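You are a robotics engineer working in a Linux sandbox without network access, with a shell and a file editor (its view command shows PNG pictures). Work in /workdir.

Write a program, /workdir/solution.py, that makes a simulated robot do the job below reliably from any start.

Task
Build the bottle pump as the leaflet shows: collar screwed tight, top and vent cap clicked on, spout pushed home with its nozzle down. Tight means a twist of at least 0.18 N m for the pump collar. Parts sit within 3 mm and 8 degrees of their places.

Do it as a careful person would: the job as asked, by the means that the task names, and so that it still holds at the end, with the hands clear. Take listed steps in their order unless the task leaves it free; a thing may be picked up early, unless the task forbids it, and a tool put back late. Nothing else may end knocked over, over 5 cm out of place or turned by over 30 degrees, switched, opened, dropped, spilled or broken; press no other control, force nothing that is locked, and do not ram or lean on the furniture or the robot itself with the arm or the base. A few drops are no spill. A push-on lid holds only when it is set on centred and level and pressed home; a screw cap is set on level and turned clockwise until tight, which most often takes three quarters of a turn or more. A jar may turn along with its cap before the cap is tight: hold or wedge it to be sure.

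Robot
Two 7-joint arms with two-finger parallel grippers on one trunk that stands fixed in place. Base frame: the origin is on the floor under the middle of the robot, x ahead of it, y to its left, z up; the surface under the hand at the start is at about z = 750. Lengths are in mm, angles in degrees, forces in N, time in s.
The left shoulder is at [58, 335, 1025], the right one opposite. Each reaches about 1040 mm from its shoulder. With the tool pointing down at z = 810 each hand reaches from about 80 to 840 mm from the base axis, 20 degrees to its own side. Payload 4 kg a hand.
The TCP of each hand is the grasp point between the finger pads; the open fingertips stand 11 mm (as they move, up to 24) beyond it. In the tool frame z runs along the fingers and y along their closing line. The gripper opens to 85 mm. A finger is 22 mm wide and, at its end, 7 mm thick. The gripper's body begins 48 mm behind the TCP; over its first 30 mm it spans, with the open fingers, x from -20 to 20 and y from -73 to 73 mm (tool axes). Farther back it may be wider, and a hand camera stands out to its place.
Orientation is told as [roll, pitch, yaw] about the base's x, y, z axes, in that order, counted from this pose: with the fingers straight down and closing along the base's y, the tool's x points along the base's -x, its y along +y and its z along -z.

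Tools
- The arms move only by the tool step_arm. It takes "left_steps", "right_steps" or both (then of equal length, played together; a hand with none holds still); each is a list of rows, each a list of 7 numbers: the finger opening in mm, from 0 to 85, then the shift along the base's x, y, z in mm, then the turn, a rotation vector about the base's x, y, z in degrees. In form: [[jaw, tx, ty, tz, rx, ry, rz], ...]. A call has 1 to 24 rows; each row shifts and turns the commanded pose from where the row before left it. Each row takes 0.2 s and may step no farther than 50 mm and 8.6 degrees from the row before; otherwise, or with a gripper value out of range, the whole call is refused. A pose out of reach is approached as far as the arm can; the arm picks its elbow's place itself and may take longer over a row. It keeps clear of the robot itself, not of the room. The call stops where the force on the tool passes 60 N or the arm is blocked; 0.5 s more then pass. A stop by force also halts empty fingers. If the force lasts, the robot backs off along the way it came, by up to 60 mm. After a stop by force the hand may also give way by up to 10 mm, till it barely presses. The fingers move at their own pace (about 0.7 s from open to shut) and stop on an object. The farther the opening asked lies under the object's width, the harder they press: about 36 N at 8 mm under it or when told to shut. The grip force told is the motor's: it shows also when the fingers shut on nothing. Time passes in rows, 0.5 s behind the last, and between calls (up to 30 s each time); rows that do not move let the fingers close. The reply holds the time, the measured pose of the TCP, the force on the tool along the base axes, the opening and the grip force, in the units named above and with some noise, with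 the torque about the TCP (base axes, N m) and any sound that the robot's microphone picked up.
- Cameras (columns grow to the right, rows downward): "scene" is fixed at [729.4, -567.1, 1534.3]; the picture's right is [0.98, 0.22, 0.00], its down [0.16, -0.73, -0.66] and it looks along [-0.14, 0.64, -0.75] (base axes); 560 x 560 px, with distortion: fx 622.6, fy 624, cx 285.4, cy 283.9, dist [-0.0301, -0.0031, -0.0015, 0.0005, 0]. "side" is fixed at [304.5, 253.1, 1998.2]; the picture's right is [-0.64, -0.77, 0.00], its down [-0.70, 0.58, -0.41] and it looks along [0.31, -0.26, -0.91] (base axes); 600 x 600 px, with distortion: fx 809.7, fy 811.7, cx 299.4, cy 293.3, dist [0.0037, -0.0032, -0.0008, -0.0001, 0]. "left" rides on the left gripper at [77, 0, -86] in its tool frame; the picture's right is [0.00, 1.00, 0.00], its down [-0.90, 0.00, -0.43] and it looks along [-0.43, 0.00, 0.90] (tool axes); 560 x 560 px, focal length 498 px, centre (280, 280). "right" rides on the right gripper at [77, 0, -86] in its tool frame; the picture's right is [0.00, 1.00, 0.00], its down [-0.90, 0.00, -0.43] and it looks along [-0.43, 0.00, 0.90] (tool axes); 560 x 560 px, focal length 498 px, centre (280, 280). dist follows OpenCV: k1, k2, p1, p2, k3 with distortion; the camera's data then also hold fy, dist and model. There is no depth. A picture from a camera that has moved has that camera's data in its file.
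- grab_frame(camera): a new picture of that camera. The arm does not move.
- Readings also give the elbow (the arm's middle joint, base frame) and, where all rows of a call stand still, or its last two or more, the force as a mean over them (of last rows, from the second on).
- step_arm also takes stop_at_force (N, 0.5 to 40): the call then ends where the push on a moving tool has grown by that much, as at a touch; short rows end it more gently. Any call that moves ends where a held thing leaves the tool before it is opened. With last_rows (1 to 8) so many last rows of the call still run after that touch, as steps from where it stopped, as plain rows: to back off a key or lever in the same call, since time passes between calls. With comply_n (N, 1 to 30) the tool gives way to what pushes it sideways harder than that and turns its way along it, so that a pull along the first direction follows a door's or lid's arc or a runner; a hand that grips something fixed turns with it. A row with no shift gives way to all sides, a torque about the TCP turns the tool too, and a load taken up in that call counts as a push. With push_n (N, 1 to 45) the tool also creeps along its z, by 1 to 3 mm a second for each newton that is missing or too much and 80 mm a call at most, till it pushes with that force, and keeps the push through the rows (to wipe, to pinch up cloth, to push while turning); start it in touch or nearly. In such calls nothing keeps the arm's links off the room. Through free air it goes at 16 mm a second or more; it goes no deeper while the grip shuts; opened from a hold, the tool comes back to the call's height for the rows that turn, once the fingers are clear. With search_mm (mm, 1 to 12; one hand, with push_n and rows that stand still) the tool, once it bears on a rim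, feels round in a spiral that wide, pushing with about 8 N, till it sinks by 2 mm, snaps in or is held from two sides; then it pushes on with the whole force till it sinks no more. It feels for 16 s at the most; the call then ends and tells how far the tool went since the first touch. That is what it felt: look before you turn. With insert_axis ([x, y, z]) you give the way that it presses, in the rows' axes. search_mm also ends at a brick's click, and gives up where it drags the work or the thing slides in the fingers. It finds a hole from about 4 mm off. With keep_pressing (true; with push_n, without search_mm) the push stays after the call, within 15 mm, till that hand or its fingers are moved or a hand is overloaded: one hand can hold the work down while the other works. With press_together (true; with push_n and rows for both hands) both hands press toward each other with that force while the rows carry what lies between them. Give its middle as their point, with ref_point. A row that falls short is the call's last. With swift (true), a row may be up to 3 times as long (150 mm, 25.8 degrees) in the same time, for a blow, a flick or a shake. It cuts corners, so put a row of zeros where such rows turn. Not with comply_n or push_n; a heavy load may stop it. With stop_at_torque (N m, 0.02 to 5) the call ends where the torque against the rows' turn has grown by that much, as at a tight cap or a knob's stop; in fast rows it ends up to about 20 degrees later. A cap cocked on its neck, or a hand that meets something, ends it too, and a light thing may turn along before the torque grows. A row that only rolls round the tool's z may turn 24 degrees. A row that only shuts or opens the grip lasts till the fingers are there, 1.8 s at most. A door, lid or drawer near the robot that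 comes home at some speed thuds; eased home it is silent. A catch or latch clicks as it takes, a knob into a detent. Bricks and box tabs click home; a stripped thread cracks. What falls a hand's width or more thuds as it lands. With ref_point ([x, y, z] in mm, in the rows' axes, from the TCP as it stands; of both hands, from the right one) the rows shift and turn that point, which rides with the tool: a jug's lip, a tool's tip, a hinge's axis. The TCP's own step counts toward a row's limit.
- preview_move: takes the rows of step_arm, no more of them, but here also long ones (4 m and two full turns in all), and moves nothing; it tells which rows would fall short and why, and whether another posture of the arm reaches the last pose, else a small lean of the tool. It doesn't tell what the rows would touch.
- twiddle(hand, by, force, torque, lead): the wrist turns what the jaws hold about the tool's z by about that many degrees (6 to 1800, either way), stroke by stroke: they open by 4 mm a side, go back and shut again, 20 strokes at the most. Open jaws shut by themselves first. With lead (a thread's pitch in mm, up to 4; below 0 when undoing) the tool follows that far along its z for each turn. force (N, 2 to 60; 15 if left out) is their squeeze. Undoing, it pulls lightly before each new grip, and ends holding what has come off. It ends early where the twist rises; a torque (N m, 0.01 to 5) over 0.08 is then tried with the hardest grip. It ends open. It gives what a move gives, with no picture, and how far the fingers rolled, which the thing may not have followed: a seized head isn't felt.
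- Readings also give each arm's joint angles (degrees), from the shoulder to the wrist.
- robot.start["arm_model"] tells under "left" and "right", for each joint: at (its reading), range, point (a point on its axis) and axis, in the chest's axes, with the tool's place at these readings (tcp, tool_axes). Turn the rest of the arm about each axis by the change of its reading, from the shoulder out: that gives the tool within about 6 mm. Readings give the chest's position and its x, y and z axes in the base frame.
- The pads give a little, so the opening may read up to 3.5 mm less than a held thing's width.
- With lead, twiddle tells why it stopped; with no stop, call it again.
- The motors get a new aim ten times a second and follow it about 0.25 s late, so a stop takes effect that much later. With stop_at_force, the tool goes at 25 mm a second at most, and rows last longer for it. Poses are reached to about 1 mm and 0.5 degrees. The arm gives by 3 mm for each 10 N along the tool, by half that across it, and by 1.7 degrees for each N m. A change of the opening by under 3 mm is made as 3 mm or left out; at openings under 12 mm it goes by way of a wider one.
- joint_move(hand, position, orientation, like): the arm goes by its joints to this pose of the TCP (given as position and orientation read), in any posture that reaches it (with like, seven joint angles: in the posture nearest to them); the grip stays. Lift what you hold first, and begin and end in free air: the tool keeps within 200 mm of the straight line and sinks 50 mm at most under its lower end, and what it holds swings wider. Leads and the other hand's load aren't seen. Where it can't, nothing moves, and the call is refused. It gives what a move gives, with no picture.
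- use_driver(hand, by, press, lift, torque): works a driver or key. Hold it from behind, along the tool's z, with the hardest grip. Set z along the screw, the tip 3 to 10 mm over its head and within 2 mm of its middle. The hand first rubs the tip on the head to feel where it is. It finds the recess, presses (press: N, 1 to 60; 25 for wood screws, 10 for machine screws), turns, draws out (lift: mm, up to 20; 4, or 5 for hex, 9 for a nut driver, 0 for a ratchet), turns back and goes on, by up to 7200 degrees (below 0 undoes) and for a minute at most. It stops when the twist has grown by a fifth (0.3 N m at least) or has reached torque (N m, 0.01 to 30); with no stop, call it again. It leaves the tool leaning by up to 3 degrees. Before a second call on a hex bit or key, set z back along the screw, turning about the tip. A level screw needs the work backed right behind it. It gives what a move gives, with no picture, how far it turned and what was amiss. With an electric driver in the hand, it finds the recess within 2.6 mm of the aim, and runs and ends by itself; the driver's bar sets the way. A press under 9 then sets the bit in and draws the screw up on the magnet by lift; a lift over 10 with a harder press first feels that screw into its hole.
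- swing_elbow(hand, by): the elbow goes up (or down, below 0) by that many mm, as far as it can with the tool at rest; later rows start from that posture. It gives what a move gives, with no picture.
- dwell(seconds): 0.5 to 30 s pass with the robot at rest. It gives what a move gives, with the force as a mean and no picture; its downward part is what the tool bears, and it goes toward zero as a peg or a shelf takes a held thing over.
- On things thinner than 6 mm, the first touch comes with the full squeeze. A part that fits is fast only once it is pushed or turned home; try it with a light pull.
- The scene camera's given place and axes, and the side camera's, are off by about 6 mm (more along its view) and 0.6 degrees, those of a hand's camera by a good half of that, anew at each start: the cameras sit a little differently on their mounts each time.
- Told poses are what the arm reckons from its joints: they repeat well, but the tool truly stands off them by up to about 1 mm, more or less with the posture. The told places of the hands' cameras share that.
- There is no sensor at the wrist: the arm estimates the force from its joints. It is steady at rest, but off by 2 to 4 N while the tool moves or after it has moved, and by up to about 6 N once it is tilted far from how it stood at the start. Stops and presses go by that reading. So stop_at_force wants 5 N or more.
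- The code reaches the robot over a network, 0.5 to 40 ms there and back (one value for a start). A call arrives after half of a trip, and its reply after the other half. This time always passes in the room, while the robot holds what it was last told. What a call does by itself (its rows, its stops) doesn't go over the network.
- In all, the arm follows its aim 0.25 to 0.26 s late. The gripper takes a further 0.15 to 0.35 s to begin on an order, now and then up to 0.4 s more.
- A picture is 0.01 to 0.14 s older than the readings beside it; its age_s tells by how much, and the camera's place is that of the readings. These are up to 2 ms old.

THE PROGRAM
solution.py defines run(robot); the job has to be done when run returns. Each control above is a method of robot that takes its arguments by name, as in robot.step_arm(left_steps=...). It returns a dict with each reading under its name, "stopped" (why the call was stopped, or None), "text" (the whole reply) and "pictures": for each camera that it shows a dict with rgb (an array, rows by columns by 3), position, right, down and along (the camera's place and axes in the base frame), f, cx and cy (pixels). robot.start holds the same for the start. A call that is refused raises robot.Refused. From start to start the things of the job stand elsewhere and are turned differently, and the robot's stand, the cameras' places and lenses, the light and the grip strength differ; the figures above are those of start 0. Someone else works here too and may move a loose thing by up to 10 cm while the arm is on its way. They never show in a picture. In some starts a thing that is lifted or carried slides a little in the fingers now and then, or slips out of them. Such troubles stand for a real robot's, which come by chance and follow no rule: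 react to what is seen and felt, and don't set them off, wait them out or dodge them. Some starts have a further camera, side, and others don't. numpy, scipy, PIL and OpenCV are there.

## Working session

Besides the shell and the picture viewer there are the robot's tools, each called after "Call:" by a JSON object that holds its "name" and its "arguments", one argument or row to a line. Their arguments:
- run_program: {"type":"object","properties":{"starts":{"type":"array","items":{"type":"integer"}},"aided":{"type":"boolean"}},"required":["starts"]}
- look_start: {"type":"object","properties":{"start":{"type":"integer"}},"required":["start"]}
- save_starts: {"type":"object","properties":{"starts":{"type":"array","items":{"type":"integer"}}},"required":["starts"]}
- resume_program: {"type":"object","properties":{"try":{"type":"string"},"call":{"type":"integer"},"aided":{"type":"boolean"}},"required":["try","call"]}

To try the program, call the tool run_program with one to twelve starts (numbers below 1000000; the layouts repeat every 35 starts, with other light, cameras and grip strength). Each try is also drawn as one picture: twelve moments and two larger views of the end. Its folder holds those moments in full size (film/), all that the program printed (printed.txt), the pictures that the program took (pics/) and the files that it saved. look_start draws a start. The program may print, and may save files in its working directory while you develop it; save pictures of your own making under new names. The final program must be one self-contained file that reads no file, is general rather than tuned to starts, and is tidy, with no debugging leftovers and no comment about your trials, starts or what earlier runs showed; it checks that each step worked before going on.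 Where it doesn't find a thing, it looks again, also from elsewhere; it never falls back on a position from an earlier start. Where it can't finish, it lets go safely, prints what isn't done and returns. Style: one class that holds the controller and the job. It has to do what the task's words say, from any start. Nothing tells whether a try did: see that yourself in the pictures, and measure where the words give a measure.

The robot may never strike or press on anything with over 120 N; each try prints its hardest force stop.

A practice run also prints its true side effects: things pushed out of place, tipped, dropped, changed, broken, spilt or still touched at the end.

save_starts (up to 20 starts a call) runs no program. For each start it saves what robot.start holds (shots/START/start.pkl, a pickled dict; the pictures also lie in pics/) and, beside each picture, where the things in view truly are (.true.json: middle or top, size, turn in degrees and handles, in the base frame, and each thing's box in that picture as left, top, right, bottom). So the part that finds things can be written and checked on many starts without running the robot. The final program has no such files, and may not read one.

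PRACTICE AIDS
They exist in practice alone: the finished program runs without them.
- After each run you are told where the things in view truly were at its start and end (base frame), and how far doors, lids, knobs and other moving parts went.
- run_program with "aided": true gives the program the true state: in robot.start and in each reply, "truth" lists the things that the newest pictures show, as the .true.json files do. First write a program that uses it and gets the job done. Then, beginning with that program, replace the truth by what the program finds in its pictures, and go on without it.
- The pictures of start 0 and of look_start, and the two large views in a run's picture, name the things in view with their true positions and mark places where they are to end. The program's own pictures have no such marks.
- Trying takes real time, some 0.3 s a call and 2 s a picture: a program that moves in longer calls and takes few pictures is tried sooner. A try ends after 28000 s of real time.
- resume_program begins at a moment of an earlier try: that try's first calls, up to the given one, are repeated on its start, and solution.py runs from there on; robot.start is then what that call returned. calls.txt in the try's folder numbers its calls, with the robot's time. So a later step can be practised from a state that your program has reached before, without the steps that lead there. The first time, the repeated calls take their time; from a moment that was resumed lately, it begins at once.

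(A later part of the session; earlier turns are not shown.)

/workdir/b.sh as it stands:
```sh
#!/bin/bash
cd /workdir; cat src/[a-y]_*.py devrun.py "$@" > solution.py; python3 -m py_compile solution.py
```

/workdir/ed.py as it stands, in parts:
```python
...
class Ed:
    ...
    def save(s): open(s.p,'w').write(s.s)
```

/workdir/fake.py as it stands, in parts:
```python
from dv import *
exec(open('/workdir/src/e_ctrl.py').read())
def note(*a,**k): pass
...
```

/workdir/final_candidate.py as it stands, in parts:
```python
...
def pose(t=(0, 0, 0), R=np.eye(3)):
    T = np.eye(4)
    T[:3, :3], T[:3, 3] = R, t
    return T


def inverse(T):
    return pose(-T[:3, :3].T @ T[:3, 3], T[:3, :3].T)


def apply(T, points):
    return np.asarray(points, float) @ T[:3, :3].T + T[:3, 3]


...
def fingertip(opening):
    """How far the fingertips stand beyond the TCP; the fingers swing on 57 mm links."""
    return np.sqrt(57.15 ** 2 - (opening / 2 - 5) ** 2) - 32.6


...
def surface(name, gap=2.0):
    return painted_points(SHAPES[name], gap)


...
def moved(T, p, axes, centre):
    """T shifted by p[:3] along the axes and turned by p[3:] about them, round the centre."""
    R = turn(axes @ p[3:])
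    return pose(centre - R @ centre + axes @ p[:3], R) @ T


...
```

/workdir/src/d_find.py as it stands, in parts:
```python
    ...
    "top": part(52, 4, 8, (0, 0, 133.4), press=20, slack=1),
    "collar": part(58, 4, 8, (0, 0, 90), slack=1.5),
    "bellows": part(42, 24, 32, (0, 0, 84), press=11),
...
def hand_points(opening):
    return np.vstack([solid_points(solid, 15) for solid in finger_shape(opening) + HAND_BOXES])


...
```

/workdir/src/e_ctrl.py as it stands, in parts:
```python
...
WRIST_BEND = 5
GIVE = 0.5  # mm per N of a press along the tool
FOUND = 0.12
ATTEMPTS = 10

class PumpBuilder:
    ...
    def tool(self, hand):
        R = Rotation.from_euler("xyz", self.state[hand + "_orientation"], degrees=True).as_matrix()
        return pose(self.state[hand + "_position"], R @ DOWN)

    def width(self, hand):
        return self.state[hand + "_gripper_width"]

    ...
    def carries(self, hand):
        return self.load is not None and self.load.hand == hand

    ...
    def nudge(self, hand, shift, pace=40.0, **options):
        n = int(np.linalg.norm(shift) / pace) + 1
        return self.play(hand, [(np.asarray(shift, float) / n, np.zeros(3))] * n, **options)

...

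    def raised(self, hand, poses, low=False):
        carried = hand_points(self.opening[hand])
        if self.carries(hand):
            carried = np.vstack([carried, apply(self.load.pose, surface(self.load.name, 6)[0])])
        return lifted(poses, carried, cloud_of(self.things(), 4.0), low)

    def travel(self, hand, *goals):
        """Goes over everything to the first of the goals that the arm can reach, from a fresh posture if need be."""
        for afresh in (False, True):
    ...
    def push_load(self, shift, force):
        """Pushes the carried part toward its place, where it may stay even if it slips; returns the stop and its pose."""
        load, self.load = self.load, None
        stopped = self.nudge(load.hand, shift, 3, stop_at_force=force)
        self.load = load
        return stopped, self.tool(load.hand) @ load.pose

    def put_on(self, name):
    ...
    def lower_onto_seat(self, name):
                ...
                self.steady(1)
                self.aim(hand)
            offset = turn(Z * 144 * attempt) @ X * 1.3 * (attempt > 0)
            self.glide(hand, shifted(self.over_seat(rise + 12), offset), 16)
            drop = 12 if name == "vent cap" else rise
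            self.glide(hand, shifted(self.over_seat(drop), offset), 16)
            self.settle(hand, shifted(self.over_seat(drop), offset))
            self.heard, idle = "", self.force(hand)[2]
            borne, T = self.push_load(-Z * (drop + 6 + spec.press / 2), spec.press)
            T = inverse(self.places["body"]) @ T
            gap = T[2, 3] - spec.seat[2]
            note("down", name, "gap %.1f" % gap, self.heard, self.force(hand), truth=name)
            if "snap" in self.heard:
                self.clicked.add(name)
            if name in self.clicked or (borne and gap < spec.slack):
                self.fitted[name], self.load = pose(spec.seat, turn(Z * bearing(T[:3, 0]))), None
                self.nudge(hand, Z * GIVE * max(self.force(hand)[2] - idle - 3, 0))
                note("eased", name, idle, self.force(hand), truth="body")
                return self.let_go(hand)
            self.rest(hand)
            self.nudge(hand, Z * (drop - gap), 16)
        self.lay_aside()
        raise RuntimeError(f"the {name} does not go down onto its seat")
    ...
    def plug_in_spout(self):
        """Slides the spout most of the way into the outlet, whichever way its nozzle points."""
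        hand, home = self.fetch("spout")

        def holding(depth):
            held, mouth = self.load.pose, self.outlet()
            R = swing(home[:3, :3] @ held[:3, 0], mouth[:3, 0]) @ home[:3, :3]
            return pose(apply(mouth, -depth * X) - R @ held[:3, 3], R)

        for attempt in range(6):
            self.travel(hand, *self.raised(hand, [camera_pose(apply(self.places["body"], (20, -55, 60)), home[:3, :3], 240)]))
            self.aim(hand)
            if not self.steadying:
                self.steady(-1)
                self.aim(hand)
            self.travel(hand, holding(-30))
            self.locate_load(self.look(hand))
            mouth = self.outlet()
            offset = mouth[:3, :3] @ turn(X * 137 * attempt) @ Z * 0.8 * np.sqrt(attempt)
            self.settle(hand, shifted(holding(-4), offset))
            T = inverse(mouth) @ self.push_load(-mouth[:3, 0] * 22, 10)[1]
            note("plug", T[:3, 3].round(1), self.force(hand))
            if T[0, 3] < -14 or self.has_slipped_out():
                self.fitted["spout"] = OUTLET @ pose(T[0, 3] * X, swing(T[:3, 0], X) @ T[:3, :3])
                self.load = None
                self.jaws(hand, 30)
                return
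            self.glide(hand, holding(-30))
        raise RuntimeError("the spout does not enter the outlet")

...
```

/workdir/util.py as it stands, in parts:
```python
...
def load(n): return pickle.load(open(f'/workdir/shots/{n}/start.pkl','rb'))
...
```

```bash
cd /workdir && cat py; cat > /tmp/a.py <<'EOF'
import pickle,glob
import numpy as np
np.set_printoptions(suppress=True,precision=1,linewidth=200)
d=pickle.load(open('runs/059_start154/p076.pkl','rb'))
print({k:T[:3,3].round() for k,T in d['places'].items()})
print(d['tr']['pump kit tray'],d['tr']['pump spout'])
miss=[];n=0
for f in sorted(glob.glob('runs/0[45]*_start*/p030.pkl')):
    d=pickle.load(open(f,'rb')); n+=1
    t=d['tr'].get('pump kit tray')
    if 'tray' not in d['places']: miss.append(f)
    elif t and np.linalg.norm(d['places']['tray'][:2,3]-t['centre'][:2])>5: print('off',f,d['places']['tray'][:2,3],t['centre'])
print(n,miss)
EOF
python3 /tmp/a.py; head -30 runs/059_start154/log.txt | cut -c1-160
```

```text
#!/bin/bash
cd /workdir; PYTHONPATH=$PYTHONPATH:/workdir python3 "$@"
{'tray': array([627., 173., 750.]), 'leaflet': array([825., 109., 750.]), 'spout': array([777., 177., 760.]), 'body': array([413.,  -1., 750.])}
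{'name': 'pump kit tray', 'centre': [626.0, 174.0, 773.0], 'size': [520.0, 240.0, 46.0], 'yaw': -91.0, 'tilt': 0, 'foot_top_z': [750.0, 796.0]} {'name': 'pump spout', 'centre': [774.0, 123.0, 759.0], 'size': [110.0, 18.0, 43.0], 'yaw': -106.0, 'tilt': 95, 'foot_top_z': [745.0, 772.0]}
96 []
[0 p0 0s] STEP survey the table
[26 p5 33s] survey body 0.30 err [2.7 0.4 0.6] tilt 0/0
[26 p5 33s] survey top 0.60 err [1.6 0.3 0.1] tilt 1/0
[26 p5 33s] survey collar 0.50 err [2.5 0.8 0. ] tilt 1/0
[26 p5 33s] survey bellows 0.34 err [2. 0. 1.] tilt 0/0
[26 p5 33s] survey valve 0.50 err [ 1.8  0.3 -0.3] tilt 0/0
[26 p5 33s] survey vent cap 0.51 err [1.8 0.9 0.2] tilt 1/0
[26 p5 33s] survey spout 0.47 err [1.9 0.4 0.2] tilt 93/95
[26 p5 33s] survey spring cap 0.40 err [ 2.7  0.1 -0.3] tilt 6/19
[26 p5 33s] survey spring 0.29 err [3.6 0.5 0.6] tilt 2/0
[26 p5 33s] leaflet [5. 1.]
[26 p5 33s] STEP stand the body between the arms
[27 p5 33s] choose left cost 0.5 gap 11.5 yaw -150 tilt 0
[31 p6 57s] inspect body 0.35 err [-1.  -0.4  0.7] tilt 0/0
[35 p7 59s] inspect body 0.32 err [-0.5 -0.1  1.1] tilt 0/0
[35 p7 59s] flat body 0.74 0.69 beyond -53 err [-1.1 -0.6 -0. ] tilt 0/0
[35 p7 59s] both body err [-1.1 -0.6 -0. ] tilt 0/0
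[36 p7 59s] choose left cost 0.5 gap 11.5 yaw -150 tilt 0
[40 p7 67s] grip body 49.90 24.80 short -0.1
[42 p7 68s] choose left cost 0.2 gap 71.8 yaw 87 tilt 0
[45 p7 75s]    stop stopped in row 6 (left hand): the force on the tool changed by as much as was asked; the commanded pose now li
[45 p7 75s] laid body -0.30 ([750.0, 842.0], -94.0)
[48 p7 77s] choose left cost 0.0 gap 11.5 yaw 135 tilt 0
[52 p8 80s] inspect body 0.37 err [0.3 0.6 0.5] tilt 0/0
[56 p9 83s] inspect body 0.33 err [-0.   0.4  0.7] tilt 0/0
[56 p9 83s] flat body 0.73 0.70 beyond 94 err [-0.   0.6  0.2] tilt 0/0
[56 p9 83s] both body err [-0.   0.6  0.2] tilt 0/0
[56 p9 83s] STEP set up the left camera
[72 p13 100s] mount body 0.75 [ 1.3 -1.  -0.2] [0.12 0.02 0.07] err [ 0.  -1.2  0.2] tilt 0/0
[72 p13 100s] STEP set up the right camera
```

```bash
cd /workdir && sed -n 645,662p runs/059_start154/calls.txt | tr '\n' ';' && cat > solution.py <<'EOF'
def run(robot):
    s = robot.start
    print({k: v for k, v in s.items() if k.startswith("left_") or k in ("time_s", "stopped", "heard")})
    for cam in ("side", "left"):
        r = robot.grab_frame(camera=cam)
        print(cam, [t for t in r.get("truth", []) if "spout" in t["name"] or "tray" in t["name"]])
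EOF
```

```text
645 933.8 s grab_frame;646 963.8 s preview_move;647 963.9 s preview_move;648 965.5 s step_arm;649 966.2 s step_arm;650 966.9 s step_arm;651 967.7 s step_arm;652 969.3 s step_arm;653 970.4 s step_arm;654 971.3 s step_arm;655 972.7 s preview_move;656 972.7 s preview_move;657 978.0 s step_arm;658 983.1 s step_arm;659 984.6 s step_arm;660 985.6 s step_arm;661 986.9 s step_arm;662 987.8 s step_arm;
```

Call:
{"name": "resume_program", "arguments": {
  "try": "runs/059_start154",
  "call": 657,
  "aided": true
}}

```text
start 154: the program ran to its end; ended at 978 s after 2 calls; force stops 0; side effects: pump spout is still touched; picture: runs/060_start154/film.png
truly, at the start (base frame, mm): pump body middle [562.0, 203.0, 801.0], turned 29.0 degrees; pump valve middle [601.0, 315.0, 771.0], turned 1.0 degrees; pump spring middle [651.0, 299.0, 775.0], turned 149.0 degrees; spring cap middle [760.0, 244.0, 761.0], turned -44.0 degrees; pump bellows middle [672.0, 52.0, 784.0], turned 77.0 degrees; pump spout middle [774.0, 123.0, 759.0], turned -106.0 degrees; vent cap middle [578.0, 369.0, 764.0], turned 134.0 degrees; pump collar middle [682.0, -32.0, 764.0], turned -91.0 degrees; pump top middle [553.0, 89.0, 767.0], turned -88.0 degrees; pump kit tray middle [626.0, 174.0, 773.0], turned -91.0 degrees
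truly, at the end (base frame, mm): pump body middle [413.0, -2.0, 796.0], turned 84.0 degrees; pump bellows middle [414.0, 0.0, 863.0], turned 59.0 degrees; pump spout middle [539.0, 168.0, 773.0], turned 175.0 degrees; vent cap middle [409.0, -44.0, 817.0], turned 71.0 degrees; pump collar middle [413.0, 0.0, 840.0], turned -90.0 degrees; pump top middle [414.0, 0.0, 896.0], turned -102.0 degrees; pump kit tray middle [602.0, 180.0, 773.0], turned -94.0 degrees; pump leaflet middle [918.0, 110.0, 883.0], turned -90.0 degrees
{'stopped': None, 'time_s': 978.0, 'left_position': [579.8, 176.3, 802.7], 'left_orientation': [0.1, 1.1, 172.4], 'left_wrist_force': [4.8, -3.2, 1.3], 'left_moment': [0.12, -0.33, 0.25], 'left_gripper_width': 12.4, 'left_gripper_force': 16.6, 'left_joint angles': [19.1, 45.4, 4.7, 86.0, -4.4, 47.6, -5.3], 'left_elbow': [345.0, 237.1, 1320.2]}
side [{'name': 'pump spout', 'centre': [539.0, 168.0, 773.0], 'size': [110.0, 18.0, 43.0], 'yaw': 175.0, 'tilt': 97, 'foot_top_z': [748.0, 798.0]}, {'name': 'pump kit tray', 'centre': [602.0, 180.0, 773.0], 'size': [520.0, 240.0, 46.0], 'yaw': -94.0, 'tilt': 0, 'foot_top_z': [750.0, 796.0]}]
left [{'name': 'pump spout', 'centre': [539.0, 168.0, 773.0], 'size': [110.0, 18.0, 43.0], 'yaw': 175.0, 'tilt': 97, 'foot_top_z': [748.0, 798.0]}, {'name': 'pump kit tray', 'centre': [602.0, 180.0, 773.0], 'size': [520.0, 240.0, 46.0], 'yaw': -94.0, 'tilt': 0, 'foot_top_z': [750.0, 796.0]}]
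```

```bash
cd /workdir && ls runs/060_start154/pics | tail; python3 - <<'EOF'
from PIL import Image
import glob
f=sorted(glob.glob('/workdir/runs/060_start154/pics/*.png'),key=lambda s:s)
import os
f=sorted(f,key=os.path.getmtime)[-2:]
W=Image.new('RGB',(1160,600))
for k,n in enumerate(f): W.paste(Image.open(n),(600*k,0)); print(n)
W.save('/tmp/m.png')
EOF
```

```text
711_side.json
711_side.png
712_left.json
712_left.png
/workdir/runs/060_start154/pics/711_side.png
/workdir/runs/060_start154/pics/712_left.png
```

View /tmp/m.png

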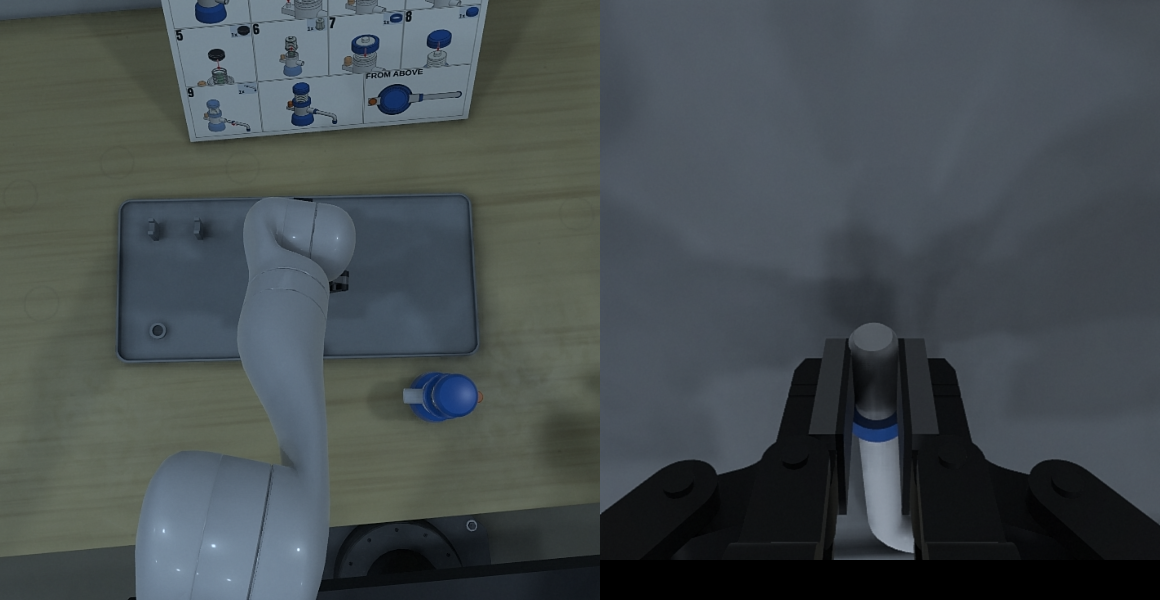

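```bash
cd /workdir && grep -E "down collar gap ([1-9][0-9]*)\." runs/0*_start*/log.txt | cut -c1-150; echo; cat runs/0*_start*/log.txt | grep -c "down collar"; echo; grep -E "down (bellows|top) gap ([3-9]|[1-9][0-9])\." runs/0{3,4,5}*_start*/log.txt | cut -c1-150 | tail -22; echo; grep -E "load collar" runs/0{3,4,5}*_start*/log.txt | python3 -c "
import sys,re,numpy as np
v=[[float(x) for x in re.findall(r'\[([^\]]*)\]',l)[k].split()][2] for l in sys.stdin for k in (1,2)]
v=np.array(v).reshape(-1,2); print(len(v)); print(np.percentile(v,[0,1,5,50,95,99,100],axis=0).round(1).T)"; grep "eased" runs/059*/log.txt | grep -E "top|vent" | cut -c1-120
```

```text
runs/032_start4/log.txt:[348 p46 394s] down collar gap 27.7  [-0.5  0.4  0.3] ([866.0, 887.0], 60.0)
runs/034_start0/log.txt:[342 p45 409s] down collar gap 28.1  [ 0.3 -0.8 -0.2] ([867.0, 886.0], -63.0)
runs/034_start0/log.txt:[351 p46 420s] down collar gap 27.5  [ 1.4  0.3 -0.3] ([867.0, 886.0], -63.0)
runs/049_start110/log.txt:[358 p49 436s] down collar gap 1.2  [ 0.4 -1.3  1.7] ([840.0, 858.0], 170.0)

122

runs/034_start12/log.txt:[286 p39 324s] down bellows gap 7.0  [-0.2  0.1  3.7] ([841.0, 900.0], -176.0)
runs/039_start10/log.txt:[296 p38 381s] down bellows gap 6.9  [ 1.1 -1.3  2. ] ([841.0, 900.0], -87.0)
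runs/039_start10/log.txt:[308 p39 395s] down bellows gap 7.2  [-0.1 -2.3  1.2] ([841.0, 900.0], -87.0)
runs/039_start10/log.txt:[320 p40 410s] down bellows gap 6.6  [ 1.  -2.6  3.6] ([841.0, 900.0], -87.0)
runs/039_start10/log.txt:[332 p41 424s] down bellows gap 7.0  [ 2.2 -1.   3.4] ([841.0, 900.0], -87.0)
runs/039_start16/log.txt:[302 p39 380s] down bellows gap 7.1  [-2.7  0.3  2.5] ([841.0, 900.0], -148.0)
runs/039_start22/log.txt:[597 p80 845s] down bellows gap 7.0  [-1.   2.4  2.3] ([840.0, 901.0], 0.0)
runs/040_start19/log.txt:[280 p37 350s] down bellows gap 7.7  [ 0.2 -0.1  1.8] ([841.0, 900.0], -23.0)
runs/040_start8/log.txt:[476 p66 620s] down bellows gap 6.8  [-1.2  0.1  1.1] ([840.0, 900.0], 96.0)
runs/044_start35/log.txt:[286 p40 380s] down bellows gap 7.2  [ 0.  -0.5  2.1] ([839.0, 901.0], -9.0)
runs/044_start36/log.txt:[290 p38 360s] down bellows gap 6.2  [-1.4 -0.9 -0.2] ([840.0, 899.0], -167.0)
runs/044_start39/log.txt:[354 p48 505s] down bellows gap 7.7  [-2.  -0.4  1.8] ([841.0, 900.0], -12.0)
runs/044_start43/log.txt:[506 p58 703s] down top gap 14.3  [-0.6  0.   0. ] ([883.0, 914.0], -77.0)
runs/044_start54/log.txt:[284 p37 355s] down bellows gap 7.0  [-1.7 -1.   0.6] ([840.0, 899.0], -25.0)
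runs/045_start56/log.txt:[373 p52 478s] down bellows gap 7.3  [-1.6  1.7  1.6] ([841.0, 900.0], -111.0)
runs/046_start58/log.txt:[282 p37 362s] down bellows gap 6.3  [-0.1 -1.4 -0.7] ([840.0, 899.0], 37.0)
runs/046_start71/log.txt:[278 p37 352s] down bellows gap 7.3  [0.6 1.1 0.9] ([840.0, 900.0], -174.0)
runs/046_start76/log.txt:[281 p37 343s] down bellows gap 7.8  [-1.7  1.1  2.9] ([841.0, 900.0], -93.0)
runs/050_start112/log.txt:[368 p53 464s] down bellows gap 7.6  [-0.1  1.4  0.5] ([841.0, 900.0], 64.0)
runs/050_start117/log.txt:[301 p41 373s] down bellows gap 6.5  [ 4.2 -1.4 -0.6] ([840.0, 899.0], -174.0)
runs/050_start120/log.txt:[307 p42 377s] down bellows gap 5.6  [-1.1 -0.4  1.7] ([837.0, 902.0], 110.0)
runs/059_start126/log.txt:[291 p41 386s] down bellows gap 7.0  [ 0.2  0.7 -1.8] ([839.0, 902.0], -112.0)

131
[[-6.1 -4.2 -0.8 -0.3  0.4  1.   4.8]
 [-2.2 -0.5 -0.3  0.3  0.7  0.8  0.9]]
runs/059_start123/log.txt:[128 p21 176s] eased vent cap -0.30 [-2.   0.1  1.4] ([750.0, 842.0], -95.0)
runs/059_start123/log.txt:[535 p59 722s] eased top -0.10 [ 0.1 -1.7 -0.8] ([750.0, 842.0], 85.0)
runs/059_start124/log.txt:[125 p21 180s] eased vent cap 2.40 [0.9 0.6 3.3] ([750.0, 842.0], -97.0)
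runs/059_start126/log.txt:[125 p21 188s] eased vent cap -0.30 [-2.4 -0.4  0.1] ([750.0, 842.0], -97.0)
runs/059_start126/log.txt:[477 p55 686s] eased top 0.20 [-0.5 -0.1  4.2] ([750.0, 842.0], 81.0)
runs/059_start142/log.txt:[130 p21 181s] eased vent cap -2.20 [ 1.7  1.2 -1.1] ([750.0, 842.0], -92.0)
runs/059_start142/log.txt:[479 p52 657s] eased top -1.80 [ 0.9 -0.9  0.8] ([750.0, 842.0], 84.0)
runs/059_start144/log.txt:[128 p21 196s] eased vent cap 1.40 [-0.3  3.3  2.4] ([750.0, 842.0], -96.0)
runs/059_start144/log.txt:[482 p52 687s] eased top -0.40 [0.5 0.3 0.1] ([750.0, 842.0], 84.0)
runs/059_start148/log.txt:[129 p21 177s] eased vent cap -0.50 [0.3 1.  1.1] ([750.0, 842.0], -95.0)
runs/059_start148/log.txt:[478 p52 664s] eased top -0.90 [ 2.  -0.8  0.2] ([750.0, 842.0], 83.0)
runs/059_start152/log.txt:[126 p21 179s] eased vent cap -0.40 [1.1 3.2 0.3] ([750.0, 842.0], -95.0)
runs/059_start152/log.txt:[520 p58 721s] eased top 0.40 [ 2.2 -0.5 -2.2] ([750.0, 843.0], 82.0)
runs/059_start154/log.txt:[198 p31 290s] eased vent cap -2.20 [-1.4 -0.9  0.4] ([750.0, 842.0], -96.0)
runs/059_start154/log.txt:[630 p73 892s] eased top 2.50 [-2.8 -0.5  7.1] ([750.0, 842.0], 84.0)
runs/059_start155/log.txt:[187 p29 241s] eased vent cap -0.20 [-1.3  1.   0.4] ([750.0, 842.0], -96.0)
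runs/059_start155/log.txt:[542 p60 725s] eased top 0.30 [-0.5  0.5  0.9] ([750.0, 843.0], 83.0)
runs/059_start157/log.txt:[122 p21 187s] eased vent cap -0.40 [-1.4  2.5  1.1] ([750.0, 842.0], -95.0)
runs/059_start157/log.txt:[471 p52 681s] eased top -0.70 [-1.5 -0.9  5.3] ([750.0, 842.0], 84.0)
runs/059_start158/log.txt:[130 p21 180s] eased vent cap 0.40 [ 0.3 -0.6  0.6] ([750.0, 842.0], -95.0)
runs/059_start158/log.txt:[485 p52 664s] eased top 0.10 [ 0.6 -0.9  1.8] ([750.0, 843.0], 84.0)
runs/059_start159/log.txt:[133 p21 195s] eased vent cap -0.50 [ 0.6 -2.  -2.3] ([750.0, 844.0], -94.0)
runs/059_start159/log.txt:[542 p59 765s] eased top -0.70 [ 1.8 -1.5  0.5] ([750.0, 842.0], 84.0)
```

```bash
cd /workdir && python3 - <<'EOF'
p='/workdir/src/e_ctrl.py'; s=open(p).read()
def rep(a,b):
    global s
    assert s.count(a)==1,(a,s.count(a)); s=s.replace(a,b)
rep('''where it may stay even if it slips; returns the stop and its pose."""
        load, self.load = self.load, None
        stopped = self.nudge(load.hand, shift, 3, stop_at_force=force)
        self.load = load
        return stopped, self.tool(load.hand) @ load.pose
''','''where it may stay even if it slips; returns its pose."""
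        load, self.load = self.load, None
        self.nudge(load.hand, shift, 3, stop_at_force=force)
        self.load = load
        return self.tool(load.hand) @ load.pose
''')
rep('''            borne, T = self.push_load(-Z * (drop + 6 + spec.press / 2), spec.press)
            T = inverse(self.places["body"]) @ T
''','''            T = inverse(self.places["body"]) @ self.push_load(-Z * (drop + OVERTRAVEL), spec.press)
''')
rep('''(borne and gap < spec.slack):''','''1 - OVERTRAVEL < gap < spec.slack:''')
rep('''self.push_load(-mouth[:3, 0] * 22, 10)[1]''','''self.push_load(-mouth[:3, 0] * 22, 10)''')
rep('''GIVE = 0.5  # mm per N of a press along the tool
''','''GIVE = 0.5       # mm per N of a press along the tool
OVERTRAVEL = 16  # how far past its seat a part is pushed if nothing resists
''')
rep('''    def raised(self, hand, poses, low=False):
        carried = hand_points(self.opening[hand])
        if self.carries(hand):
            carried = np.vstack([carried, apply(self.load.pose, surface(self.load.name, 6)[0])])
''','''    def raised(self, hand, poses, low=False):
        """The poses lifted clear of everything; on a low way, the long spout is given room to droop in the fingers."""
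        carried = hand_points(self.opening[hand])
        if self.carries(hand):
            for droop in (-35, 0, 35) if low and self.load.name == "spout" else (0,):
                held = moved(self.load.pose, np.r_[0, 0, 0, Y * droop], np.eye(3), Z * fingertip(self.width(hand)))
                carried = np.vstack([carried, apply(held, surface(self.load.name, 6)[0])])
''')
open(p,'w').write(s)
p='/workdir/src/d_find.py'; s=open(p).read()
rep('''(0, 0, 90), slack=1.5)''','''(0, 0, 90), slack=6)''')
open(p,'w').write(s)
EOF
python3 final.py; ./b.sh; sed -n '/def lower_onto_seat/,/def check_seat/p' src/e_ctrl.py
```

```text
unused attrs set()
1785 lines; longest [126, 126, 127, 127, 128, 128, 128, 128, 128, 128, 129, 130] over 130: 0
    def lower_onto_seat(self, name):
        """Aims, lowers a part till it bears, eases off and lets go; if it catches on a rim, tries again a little aside."""
        spec = PARTS[name]
        hand, goal = self.fetch(name)
        rise = self.pump_top() - TABLE - spec.seat[2] + 6
        aside = -unit(goal[:3, 0] * [1, 1, 0]) * (24 + 0.6 * spec.width) - (self.places["body"][:3, :3] @ spec.seat) * [1, 1, 0]
        lookout = shifted(goal, aside + Z * (rise + 18))
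        for attempt in range(6):
            self.travel(hand, lookout)
            self.aim(hand)
            if name == "vent cap" and not self.steadying:
                self.steady(1)
                self.aim(hand)
            offset = turn(Z * 144 * attempt) @ X * 1.3 * (attempt > 0)
            self.glide(hand, shifted(self.over_seat(rise + 12), offset), 16)
            drop = 12 if name == "vent cap" else rise
            self.glide(hand, shifted(self.over_seat(drop), offset), 16)
            self.settle(hand, shifted(self.over_seat(drop), offset))
            self.heard, idle = "", self.force(hand)[2]
            T = inverse(self.places["body"]) @ self.push_load(-Z * (drop + OVERTRAVEL), spec.press)
            gap = T[2, 3] - spec.seat[2]
            note("down", name, "gap %.1f" % gap, self.heard, self.force(hand), truth=name)
            if "snap" in self.heard:
                self.clicked.add(name)
            if name in self.clicked or 1 - OVERTRAVEL < gap < spec.slack:
                self.fitted[name], self.load = pose(spec.seat, turn(Z * bearing(T[:3, 0]))), None
                self.nudge(hand, Z * GIVE * max(self.force(hand)[2] - idle - 3, 0))
                note("eased", name, idle, self.force(hand), truth="body")
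                return self.let_go(hand)
            self.rest(hand)
            self.nudge(hand, Z * (drop - gap), 16)
        self.lay_aside()
        raise RuntimeError(f"the {name} does not go down onto its seat")

    def check_seat(self, name):
```

Call:
{"name": "run_program", "arguments": {
  "starts": [154,124,126,189,187,196,175,176,177,178,179,180],
  "aided": true
}}

```text
start 154: the program ran to its end; ended at 885 s after 610 calls; force stops 0; side effects: none; picture: runs/061_start154/film.png
truly, at the start (base frame, mm): pump body middle [562.0, 203.0, 801.0], turned 29.0 degrees; pump valve middle [601.0, 315.0, 771.0], turned 1.0 degrees; pump spring middle [651.0, 299.0, 775.0], turned 149.0 degrees; spring cap middle [760.0, 244.0, 761.0], turned -44.0 degrees; pump bellows middle [672.0, 52.0, 784.0], turned 77.0 degrees; pump spout middle [774.0, 123.0, 759.0], turned -106.0 degrees; vent cap middle [578.0, 369.0, 764.0], turned 134.0 degrees; pump collar middle [682.0, -32.0, 764.0], turned -91.0 degrees; pump top middle [553.0, 89.0, 767.0], turned -88.0 degrees; pump kit tray middle [626.0, 174.0, 773.0], turned -91.0 degrees
truly, at the end (base frame, mm): pump body middle [412.0, -5.0, 796.0], turned 86.0 degrees; pump valve middle [412.0, -3.0, 844.0], turned -49.0 degrees; pump spring middle [412.0, -3.0, 848.0], turned 97.0 degrees; spring cap middle [412.0, -3.0, 870.0], turned -30.0 degrees; pump bellows middle [412.0, -3.0, 863.0], turned 62.0 degrees; pump spout middle [417.0, 76.0, 794.0], turned 86.0 degrees; vent cap middle [409.0, -47.0, 817.0], turned -109.0 degrees; pump collar middle [412.0, -3.0, 840.0], turned -88.0 degrees; pump top middle [412.0, -3.0, 896.0], turned -100.0 degrees; pump kit tray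 middle [626.0, 174.0, 773.0], turned -91.0 degrees
The collar bears a twist of 0.50 N m.
The pump is built.
calls 610 pics 64 real 1588 cpu 372

start 124: the program ran to its end; ended at 879 s after 646 calls; force stops 0; side effects: none; picture: runs/061_start124/film.png
truly, at the start (base frame, mm): pump body middle [555.0, 127.0, 801.0], turned 13.0 degrees; pump valve middle [521.0, 432.0, 766.0], turned -143.0 degrees; pump spring middle [682.0, -33.0, 775.0], turned -90.0 degrees; spring cap middle [639.0, 205.0, 763.0], turned 131.0 degrees; pump bellows middle [577.0, 37.0, 784.0], turned -8.0 degrees; pump spout middle [715.0, 360.0, 761.0], turned -65.0 degrees; vent cap middle [623.0, 391.0, 764.0], turned -118.0 degrees; pump collar middle [681.0, 138.0, 764.0], turned 178.0 degrees; pump top middle [531.0, -44.0, 767.0], turned -92.0 degrees; pump kit tray middle [597.0, 154.0, 773.0], turned -92.0 degrees; pump leaflet middle [868.0, 160.0, 883.0], turned -90.0 degrees
truly, at the end (base frame, mm): pump body middle [376.0, 1.0, 796.0], turned 81.0 degrees; pump valve middle [376.0, 2.0, 844.0], turned 151.0 degrees; pump spring middle [377.0, 3.0, 848.0], turned -71.0 degrees; spring cap middle [376.0, 3.0, 870.0], turned 112.0 degrees; pump bellows middle [376.0, 2.0, 863.0], turned -30.0 degrees; pump spout middle [387.0, 81.0, 794.0], turned 82.0 degrees; vent cap middle [369.0, -41.0, 817.0], turned -116.0 degrees; pump collar middle [376.0, 2.0, 840.0], turned 134.0 degrees; pump top middle [376.0, 2.0, 896.0], turned -90.0 degrees; pump kit tray middle [597.0, 154.0, 773.0], turned -92.0 degrees
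[171 p26 228s] TROUBLE the body does not stand as it was set down
Trying again because the body does not stand as it was set down.
The collar bears a twist of 0.79 N m.
[554 p60 755s] TROUBLE the spout has left the fingers
Trying again because the spout has left the fingers.
The pump is built.
calls 646 pics 71 real 1243 cpu 171

start 126: the program ran to its end; ended at 929 s after 667 calls; force stops 0; side effects: none; picture: runs/061_start126/film.png
truly, at the start (base frame, mm): pump body middle [526.0, 164.0, 801.0], turned 4.0 degrees; pump valve middle [623.0, 385.0, 766.0], turned 30.0 degrees; pump spring middle [647.0, 228.0, 775.0], turned -134.0 degrees; spring cap middle [645.0, 170.0, 763.0], turned -104.0 degrees; pump bellows middle [666.0, 109.0, 784.0], turned -75.0 degrees; pump spout middle [739.0, 118.0, 759.0], turned 98.0 degrees; vent cap middle [482.0, 257.0, 764.0], turned -18.0 degrees; pump collar middle [614.0, -30.0, 764.0], turned 92.0 degrees; pump top middle [502.0, 49.0, 767.0], turned -96.0 degrees; pump kit tray middle [588.0, 110.0, 773.0], turned -90.0 degrees
truly, at the end (base frame, mm): pump body middle [373.0, 0.0, 796.0], turned 83.0 degrees; pump valve middle [374.0, 1.0, 844.0], turned 22.0 degrees; pump spring middle [374.0, 1.0, 848.0], turned 117.0 degrees; spring cap middle [374.0, 1.0, 870.0], turned -138.0 degrees; pump bellows middle [374.0, 2.0, 863.0], turned -115.0 degrees; pump spout middle [383.0, 81.0, 794.0], turned 83.0 degrees; vent cap middle [369.0, -42.0, 817.0], turned 67.0 degrees; pump collar middle [374.0, 2.0, 840.0], turned 66.0 degrees; pump top middle [374.0, 2.0, 896.0], turned -129.0 degrees; pump kit tray middle [588.0, 110.0, 773.0], turned -90.0 degrees
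[192 p28 260s] TROUBLE the valve has left the fingers
Trying again because the valve has left the fingers.
[219 p33 300s] TROUBLE the valve has left the fingers
Trying again because the valve has left the fingers.
The collar bears a twist of 0.44 N m.
The pump is built.
calls 667 pics 75 real 1294 cpu 202

start 189: the program ran to its end; ended at 998 s after 670 calls; force stops 0; side effects: none; picture: runs/061_start189/film.png
truly, at the start (base frame, mm): pump body middle [562.0, 203.0, 801.0], turned 29.0 degrees; pump valve middle [601.0, 315.0, 771.0], turned 1.0 degrees; pump spring middle [652.0, 299.0, 775.0], turned 149.0 degrees; spring cap middle [760.0, 244.0, 761.0], turned -44.0 degrees; pump bellows middle [672.0, 51.0, 784.0], turned 77.0 degrees; pump spout middle [774.0, 123.0, 759.0], turned -106.0 degrees; vent cap middle [578.0, 369.0, 764.0], turned 134.0 degrees; pump collar middle [682.0, -32.0, 764.0], turned -91.0 degrees; pump top middle [553.0, 89.0, 767.0], turned -88.0 degrees; pump kit tray middle [626.0, 174.0, 773.0], turned -91.0 degrees
truly, at the end (base frame, mm): pump body middle [411.0, 0.0, 796.0], turned 82.0 degrees; pump valve middle [412.0, 1.0, 844.0], turned -47.0 degrees; pump spring middle [411.0, 0.0, 848.0], turned 100.0 degrees; spring cap middle [411.0, 0.0, 870.0], turned -70.0 degrees; pump bellows middle [412.0, 1.0, 863.0], turned 58.0 degrees; pump spout middle [422.0, 80.0, 794.0], turned 82.0 degrees; vent cap middle [405.0, -42.0, 817.0], turned -108.0 degrees; pump collar middle [411.0, 1.0, 840.0], turned -90.0 degrees; pump top middle [412.0, 1.0, 896.0], turned -104.0 degrees; pump kit tray middle [626.0, 174.0, 773.0], turned -91.0 degrees
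[251 p36 331s] TROUBLE the spring cap has left the fingers
Trying again because the spring cap has left the fingers.
[275 p40 365s] TROUBLE the spring cap has left the fingers
Trying again because the spring cap has left the fingers.
[299 p44 398s] TROUBLE the spring cap has left the fingers
Trying again because the spring cap has left the fingers.
The collar bears a twist of 0.64 N m.
The pump is built.
calls 670 pics 76 real 1547 cpu 335

start 187: the program ran to its end; ended at 902 s after 622 calls; force stops 0; side effects: none; picture: runs/061_start187/film.png
truly, at the start (base frame, mm): pump body middle [579.0, 130.0, 801.0], turned 82.0 degrees; pump valve middle [554.0, 229.0, 771.0], turned -13.0 degrees; pump spring middle [695.0, 145.0, 775.0], turned 74.0 degrees; spring cap middle [692.0, 227.0, 763.0], turned -154.0 degrees; pump bellows middle [662.0, 36.0, 784.0], turned -161.0 degrees; pump spout middle [788.0, 132.0, 759.0], turned -110.0 degrees; vent cap middle [535.0, 29.0, 764.0], turned 165.0 degrees; pump collar middle [677.0, -49.0, 764.0], turned -95.0 degrees; pump top middle [582.0, 20.0, 767.0], turned -97.0 degrees; pump kit tray middle [637.0, 160.0, 773.0], turned -95.0 degrees
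truly, at the end (base frame, mm): pump body middle [411.0, 0.0, 796.0], turned 82.0 degrees; pump valve middle [411.0, 2.0, 844.0], turned -48.0 degrees; pump spring middle [411.0, 1.0, 848.0], turned 46.0 degrees; spring cap middle [412.0, 1.0, 870.0], turned 165.0 degrees; pump bellows middle [411.0, 2.0, 863.0], turned -177.0 degrees; pump spout middle [422.0, 81.0, 794.0], turned 82.0 degrees; vent cap middle [405.0, -42.0, 817.0], turned -82.0 degrees; pump collar middle [411.0, 2.0, 840.0], turned -93.0 degrees; pump top middle [411.0, 2.0, 896.0], turned -114.0 degrees; pump kit tray middle [637.0, 160.0, 773.0], turned -95.0 degrees
The collar bears a twist of 0.52 N m.
The pump is built.
calls 622 pics 65 real 1490 cpu 274

start 196: the program ran to its end; ended at 911 s after 641 calls; force stops 0; side effects: none; picture: runs/061_start196/film.png
truly, at the start (base frame, mm): pump body middle [526.0, 164.0, 801.0], turned 4.0 degrees; pump valve middle [623.0, 385.0, 766.0], turned 30.0 degrees; pump spring middle [647.0, 228.0, 775.0], turned -134.0 degrees; spring cap middle [645.0, 170.0, 763.0], turned -104.0 degrees; pump bellows middle [666.0, 109.0, 784.0], turned -75.0 degrees; pump spout middle [739.0, 118.0, 759.0], turned 98.0 degrees; vent cap middle [482.0, 257.0, 764.0], turned -18.0 degrees; pump collar middle [614.0, -30.0, 764.0], turned 92.0 degrees; pump top middle [502.0, 49.0, 767.0], turned -96.0 degrees; pump kit tray middle [588.0, 110.0, 773.0], turned -90.0 degrees
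truly, at the end (base frame, mm): pump body middle [372.0, -1.0, 796.0], turned 80.0 degrees; pump valve middle [372.0, 0.0, 844.0], turned -17.0 degrees; pump spring middle [372.0, 0.0, 848.0], turned 118.0 degrees; spring cap middle [372.0, 0.0, 870.0], turned -103.0 degrees; pump bellows middle [372.0, 0.0, 863.0], turned -119.0 degrees; pump spout middle [386.0, 79.0, 794.0], turned 81.0 degrees; vent cap middle [365.0, -43.0, 817.0], turned 64.0 degrees; pump collar middle [372.0, 0.0, 840.0], turned 61.0 degrees; pump top middle [372.0, 0.0, 896.0], turned -126.0 degrees; pump kit tray middle [588.0, 110.0, 773.0], turned -90.0 degrees
The collar bears a twist of 0.63 N m.
[542 p57 764s] TROUBLE the spout has left the fingers
Trying again because the spout has left the fingers.
The pump is built.
calls 641 pics 68 real 1332 cpu 201

start 175: the program ran to its end; ended at 984 s after 708 calls; force stops 0; side effects: none; picture: runs/061_start175/film.png
truly, at the start (base frame, mm): pump body middle [630.0, -94.0, 801.0], turned 100.0 degrees; pump valve middle [666.0, 177.0, 771.0], turned 101.0 degrees; pump spring middle [715.0, 18.0, 775.0], turned -2.0 degrees; spring cap middle [827.0, 109.0, 758.0], turned 88.0 degrees; pump bellows middle [670.0, 110.0, 784.0], turned 15.0 degrees; pump spout middle [694.0, -22.0, 764.0], turned -10.0 degrees; vent cap middle [661.0, 4.0, 764.0], turned 154.0 degrees; pump collar middle [748.0, -195.0, 764.0], turned -90.0 degrees; pump top middle [628.0, -190.0, 767.0], turned -90.0 degrees
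truly, at the end (base frame, mm): pump body middle [433.0, -1.0, 796.0], turned 85.0 degrees; pump valve middle [433.0, 0.0, 844.0], turned 86.0 degrees; pump spring middle [433.0, 0.0, 848.0], turned -9.0 degrees; spring cap middle [433.0, 0.0, 870.0], turned 43.0 degrees; pump bellows middle [433.0, 0.0, 863.0], turned -9.0 degrees; pump spout middle [439.0, 80.0, 794.0], turned 85.0 degrees; vent cap middle [429.0, -44.0, 817.0], turned -42.0 degrees; pump collar middle [433.0, 0.0, 840.0], turned -72.0 degrees; pump top middle [433.0, 0.0, 896.0], turned -65.0 degrees
The collar bears a twist of 0.56 N m.
[565 p61 762s] TROUBLE the fingers missed the spout
Trying again because the fingers missed the spout.
[598 p65 819s] TROUBLE the spout has left the fingers
Trying again because the spout has left the fingers.
The pump is built.
calls 708 pics 77 real 1320 cpu 178

start 176: the program ran to its end; ended at 867 s after 632 calls; force stops 0; side effects: none; picture: runs/061_start176/film.png
truly, at the start (base frame, mm): pump body middle [512.0, 103.0, 801.0], turned 173.0 degrees; pump valve middle [531.0, 298.0, 771.0], turned 5.0 degrees; pump spring middle [675.0, 125.0, 775.0], turned 82.0 degrees; spring cap middle [573.0, 222.0, 763.0], turned -107.0 degrees; pump bellows middle [680.0, 61.0, 784.0], turned -152.0 degrees; pump spout middle [658.0, 220.0, 781.0], turned -90.0 degrees; vent cap middle [584.0, 293.0, 764.0], turned -133.0 degrees; pump collar middle [636.0, -99.0, 764.0], turned 97.0 degrees; pump top middle [560.0, -53.0, 767.0], turned 99.0 degrees; pump kit tray middle [588.0, 60.0, 773.0], turned -90.0 degrees
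truly, at the end (base frame, mm): pump body middle [376.0, 0.0, 796.0], turned 84.0 degrees; pump valve middle [376.0, 2.0, 844.0], turned -170.0 degrees; pump spring middle [377.0, 1.0, 848.0], turned 64.0 degrees; spring cap middle [377.0, 1.0, 870.0], turned -150.0 degrees; pump bellows middle [377.0, 2.0, 863.0], turned -167.0 degrees; pump spout middle [384.0, 81.0, 794.0], turned 84.0 degrees; vent cap middle [372.0, -42.0, 817.0], turned 31.0 degrees; pump collar middle [376.0, 2.0, 840.0], turned 39.0 degrees; pump top middle [377.0, 2.0, 896.0], turned 98.0 degrees
[190 p28 242s] TROUBLE the valve has left the fingers
Trying again because the valve has left the fingers.
The collar bears a twist of 0.29 N m.
[534 p60 727s] TROUBLE there is no way to take hold of the spout
Trying again because there is no way to take hold of the spout.
The pump is built.
calls 632 pics 73 real 1234 cpu 174

start 177: the program ran to its end; ended at 801 s after 580 calls; force stops 0; side effects: none; picture: runs/061_start177/film.png
truly, at the start (base frame, mm): pump body middle [581.0, -53.0, 801.0], turned 49.0 degrees; pump valve middle [594.0, 113.0, 771.0], turned -25.0 degrees; pump spring middle [726.0, 16.0, 775.0], turned -93.0 degrees; spring cap middle [690.0, 230.0, 763.0], turned 156.0 degrees; pump bellows middle [669.0, 155.0, 784.0], turned -62.0 degrees; pump spout middle [791.0, 235.0, 760.0], turned -117.0 degrees; vent cap middle [506.0, 49.0, 759.0], turned -20.0 degrees; pump collar middle [697.0, -213.0, 764.0], turned -163.0 degrees; pump top middle [565.0, -173.0, 767.0], turned -47.0 degrees; pump kit tray middle [662.0, 10.0, 773.0], turned -92.0 degrees
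truly, at the end (base frame, mm): pump body middle [433.0, -1.0, 796.0], turned 83.0 degrees; pump valve middle [434.0, 1.0, 844.0], turned -38.0 degrees; pump spring middle [433.0, 0.0, 848.0], turned -102.0 degrees; spring cap middle [434.0, -1.0, 870.0], turned 56.0 degrees; pump bellows middle [434.0, 0.0, 863.0], turned -88.0 degrees; pump spout middle [443.0, 80.0, 794.0], turned 83.0 degrees; vent cap middle [428.0, -43.0, 817.0], turned 94.0 degrees; pump collar middle [433.0, 0.0, 840.0], turned 167.0 degrees; pump top middle [434.0, 0.0, 896.0], turned -4.0 degrees
The collar bears a twist of 0.67 N m.
The pump is built.
calls 580 pics 61 real 1091 cpu 151

start 178: the program ran to its end; ended at 974 s after 698 calls; force stops 0; side effects: none; picture: runs/061_start178/film.png
truly, at the start (base frame, mm): pump body middle [551.0, 53.0, 801.0], turned -166.0 degrees; pump valve middle [454.0, 201.0, 766.0], turned -110.0 degrees; pump spring middle [644.0, 43.0, 775.0], turned 157.0 degrees; spring cap middle [731.0, 90.0, 758.0], turned -44.0 degrees; pump bellows middle [658.0, -40.0, 784.0], turned -90.0 degrees; pump spout middle [689.0, 169.0, 768.0], turned 172.0 degrees; vent cap middle [459.0, -25.0, 759.0], turned -69.0 degrees; pump collar middle [634.0, -124.0, 764.0], turned 87.0 degrees; pump top middle [507.0, -105.0, 767.0], turned -87.0 degrees; pump kit tray middle [588.0, 60.0, 773.0], turned -90.0 degrees
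truly, at the end (base frame, mm): pump body middle [368.0, 0.0, 796.0], turned 85.0 degrees; pump valve middle [368.0, 2.0, 844.0], turned -143.0 degrees; pump spring middle [369.0, 1.0, 848.0], turned 137.0 degrees; spring cap middle [368.0, 1.0, 870.0], turned -77.0 degrees; pump bellows middle [369.0, 2.0, 863.0], turned -76.0 degrees; pump spout middle [375.0, 81.0, 794.0], turned 86.0 degrees; vent cap middle [365.0, -42.0, 817.0], turned 19.0 degrees; pump collar middle [368.0, 2.0, 840.0], turned 111.0 degrees; pump top middle [369.0, 2.0, 896.0], turned -101.0 degrees
The collar bears a twist of 0.53 N m.
[526 p56 739s] TROUBLE the spout has left the fingers
Trying again because the spout has left the fingers.
[552 p60 779s] TROUBLE the spout has left the fingers
Trying again because the spout has left the fingers.
[596 p66 842s] TROUBLE the spout has left the fingers
Trying again because the spout has left the fingers.
The pump is built.
calls 698 pics 77 real 1406 cpu 227

start 179: the program ran to its end; ended at 829 s after 580 calls; force stops 0; side effects: none; picture: runs/061_start179/film.png
truly, at the start (base frame, mm): pump body middle [632.0, 34.0, 801.0], turned -5.0 degrees; pump valve middle [643.0, 333.0, 766.0], turned 9.0 degrees; pump spring middle [690.0, 177.0, 775.0], turned -112.0 degrees; spring cap middle [764.0, 103.0, 763.0], turned -115.0 degrees; pump bellows middle [775.0, -19.0, 784.0], turned 49.0 degrees; pump spout middle [789.0, 275.0, 770.0], turned -98.0 degrees; vent cap middle [646.0, 268.0, 764.0], turned 21.0 degrees; pump collar middle [751.0, -112.0, 764.0], turned 34.0 degrees; pump top middle [636.0, -101.0, 767.0], turned -55.0 degrees; pump kit tray middle [696.0, 28.0, 773.0], turned -81.0 degrees
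truly, at the end (base frame, mm): pump body middle [429.0, -2.0, 796.0], turned 84.0 degrees; pump valve middle [430.0, -1.0, 844.0], turned -35.0 degrees; pump spring middle [430.0, -2.0, 848.0], turned -144.0 degrees; spring cap middle [430.0, -2.0, 870.0], turned -108.0 degrees; pump bellows middle [430.0, 0.0, 863.0], turned 30.0 degrees; pump spout middle [438.0, 79.0, 794.0], turned 84.0 degrees; vent cap middle [425.0, -44.0, 817.0], turned -176.0 degrees; pump collar middle [430.0, -1.0, 840.0], turned 46.0 degrees; pump top middle [430.0, 0.0, 896.0], turned -30.0 degrees
The collar bears a twist of 0.77 N m.
The pump is built.
calls 580 pics 61 real 1117 cpu 144

start 180: the program ran to its end; ended at 1192 s after 839 calls; force stops 0; side effects: none; picture: runs/061_start180/film.png
truly, at the start (base frame, mm): pump body middle [642.0, 77.0, 801.0], turned -24.0 degrees; pump valve middle [630.0, 243.0, 771.0], turned 80.0 degrees; pump spring middle [847.0, 188.0, 770.0], turned 74.0 degrees; spring cap middle [681.0, 229.0, 763.0], turned -60.0 degrees; pump bellows middle [757.0, 109.0, 784.0], turned 171.0 degrees; pump spout middle [758.0, 270.0, 781.0], turned -90.0 degrees; vent cap middle [581.0, 182.0, 764.0], turned -137.0 degrees; pump collar middle [719.0, -66.0, 764.0], turned 155.0 degrees; pump top middle [609.0, -119.0, 767.0], turned -32.0 degrees; pump kit tray middle [688.0, 110.0, 773.0], turned -90.0 degrees
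truly, at the end (base frame, mm): pump body middle [429.0, 1.0, 796.0], turned 85.0 degrees; pump valve middle [430.0, 3.0, 844.0], turned 58.0 degrees; pump spring middle [430.0, 2.0, 848.0], turned 42.0 degrees; spring cap middle [431.0, 2.0, 870.0], turned -105.0 degrees; pump bellows middle [429.0, 2.0, 863.0], turned 170.0 degrees; pump spout middle [436.0, 82.0, 794.0], turned 85.0 degrees; vent cap middle [425.0, -42.0, 817.0], turned -50.0 degrees; pump collar middle [429.0, 2.0, 840.0], turned -172.0 degrees; pump top middle [429.0, 2.0, 896.0], turned -77.0 degrees
[332 p49 428s] TROUBLE the bellows has left the fingers
Trying again because the bellows has left the fingers.
[438 p75 567s] TROUBLE the bellows is nowhere to be seen
Trying again because the bellows is nowhere to be seen.
The collar bears a twist of 0.32 N m.
The pump is built.
calls 839 pics 120 real 1469 cpu 288
```

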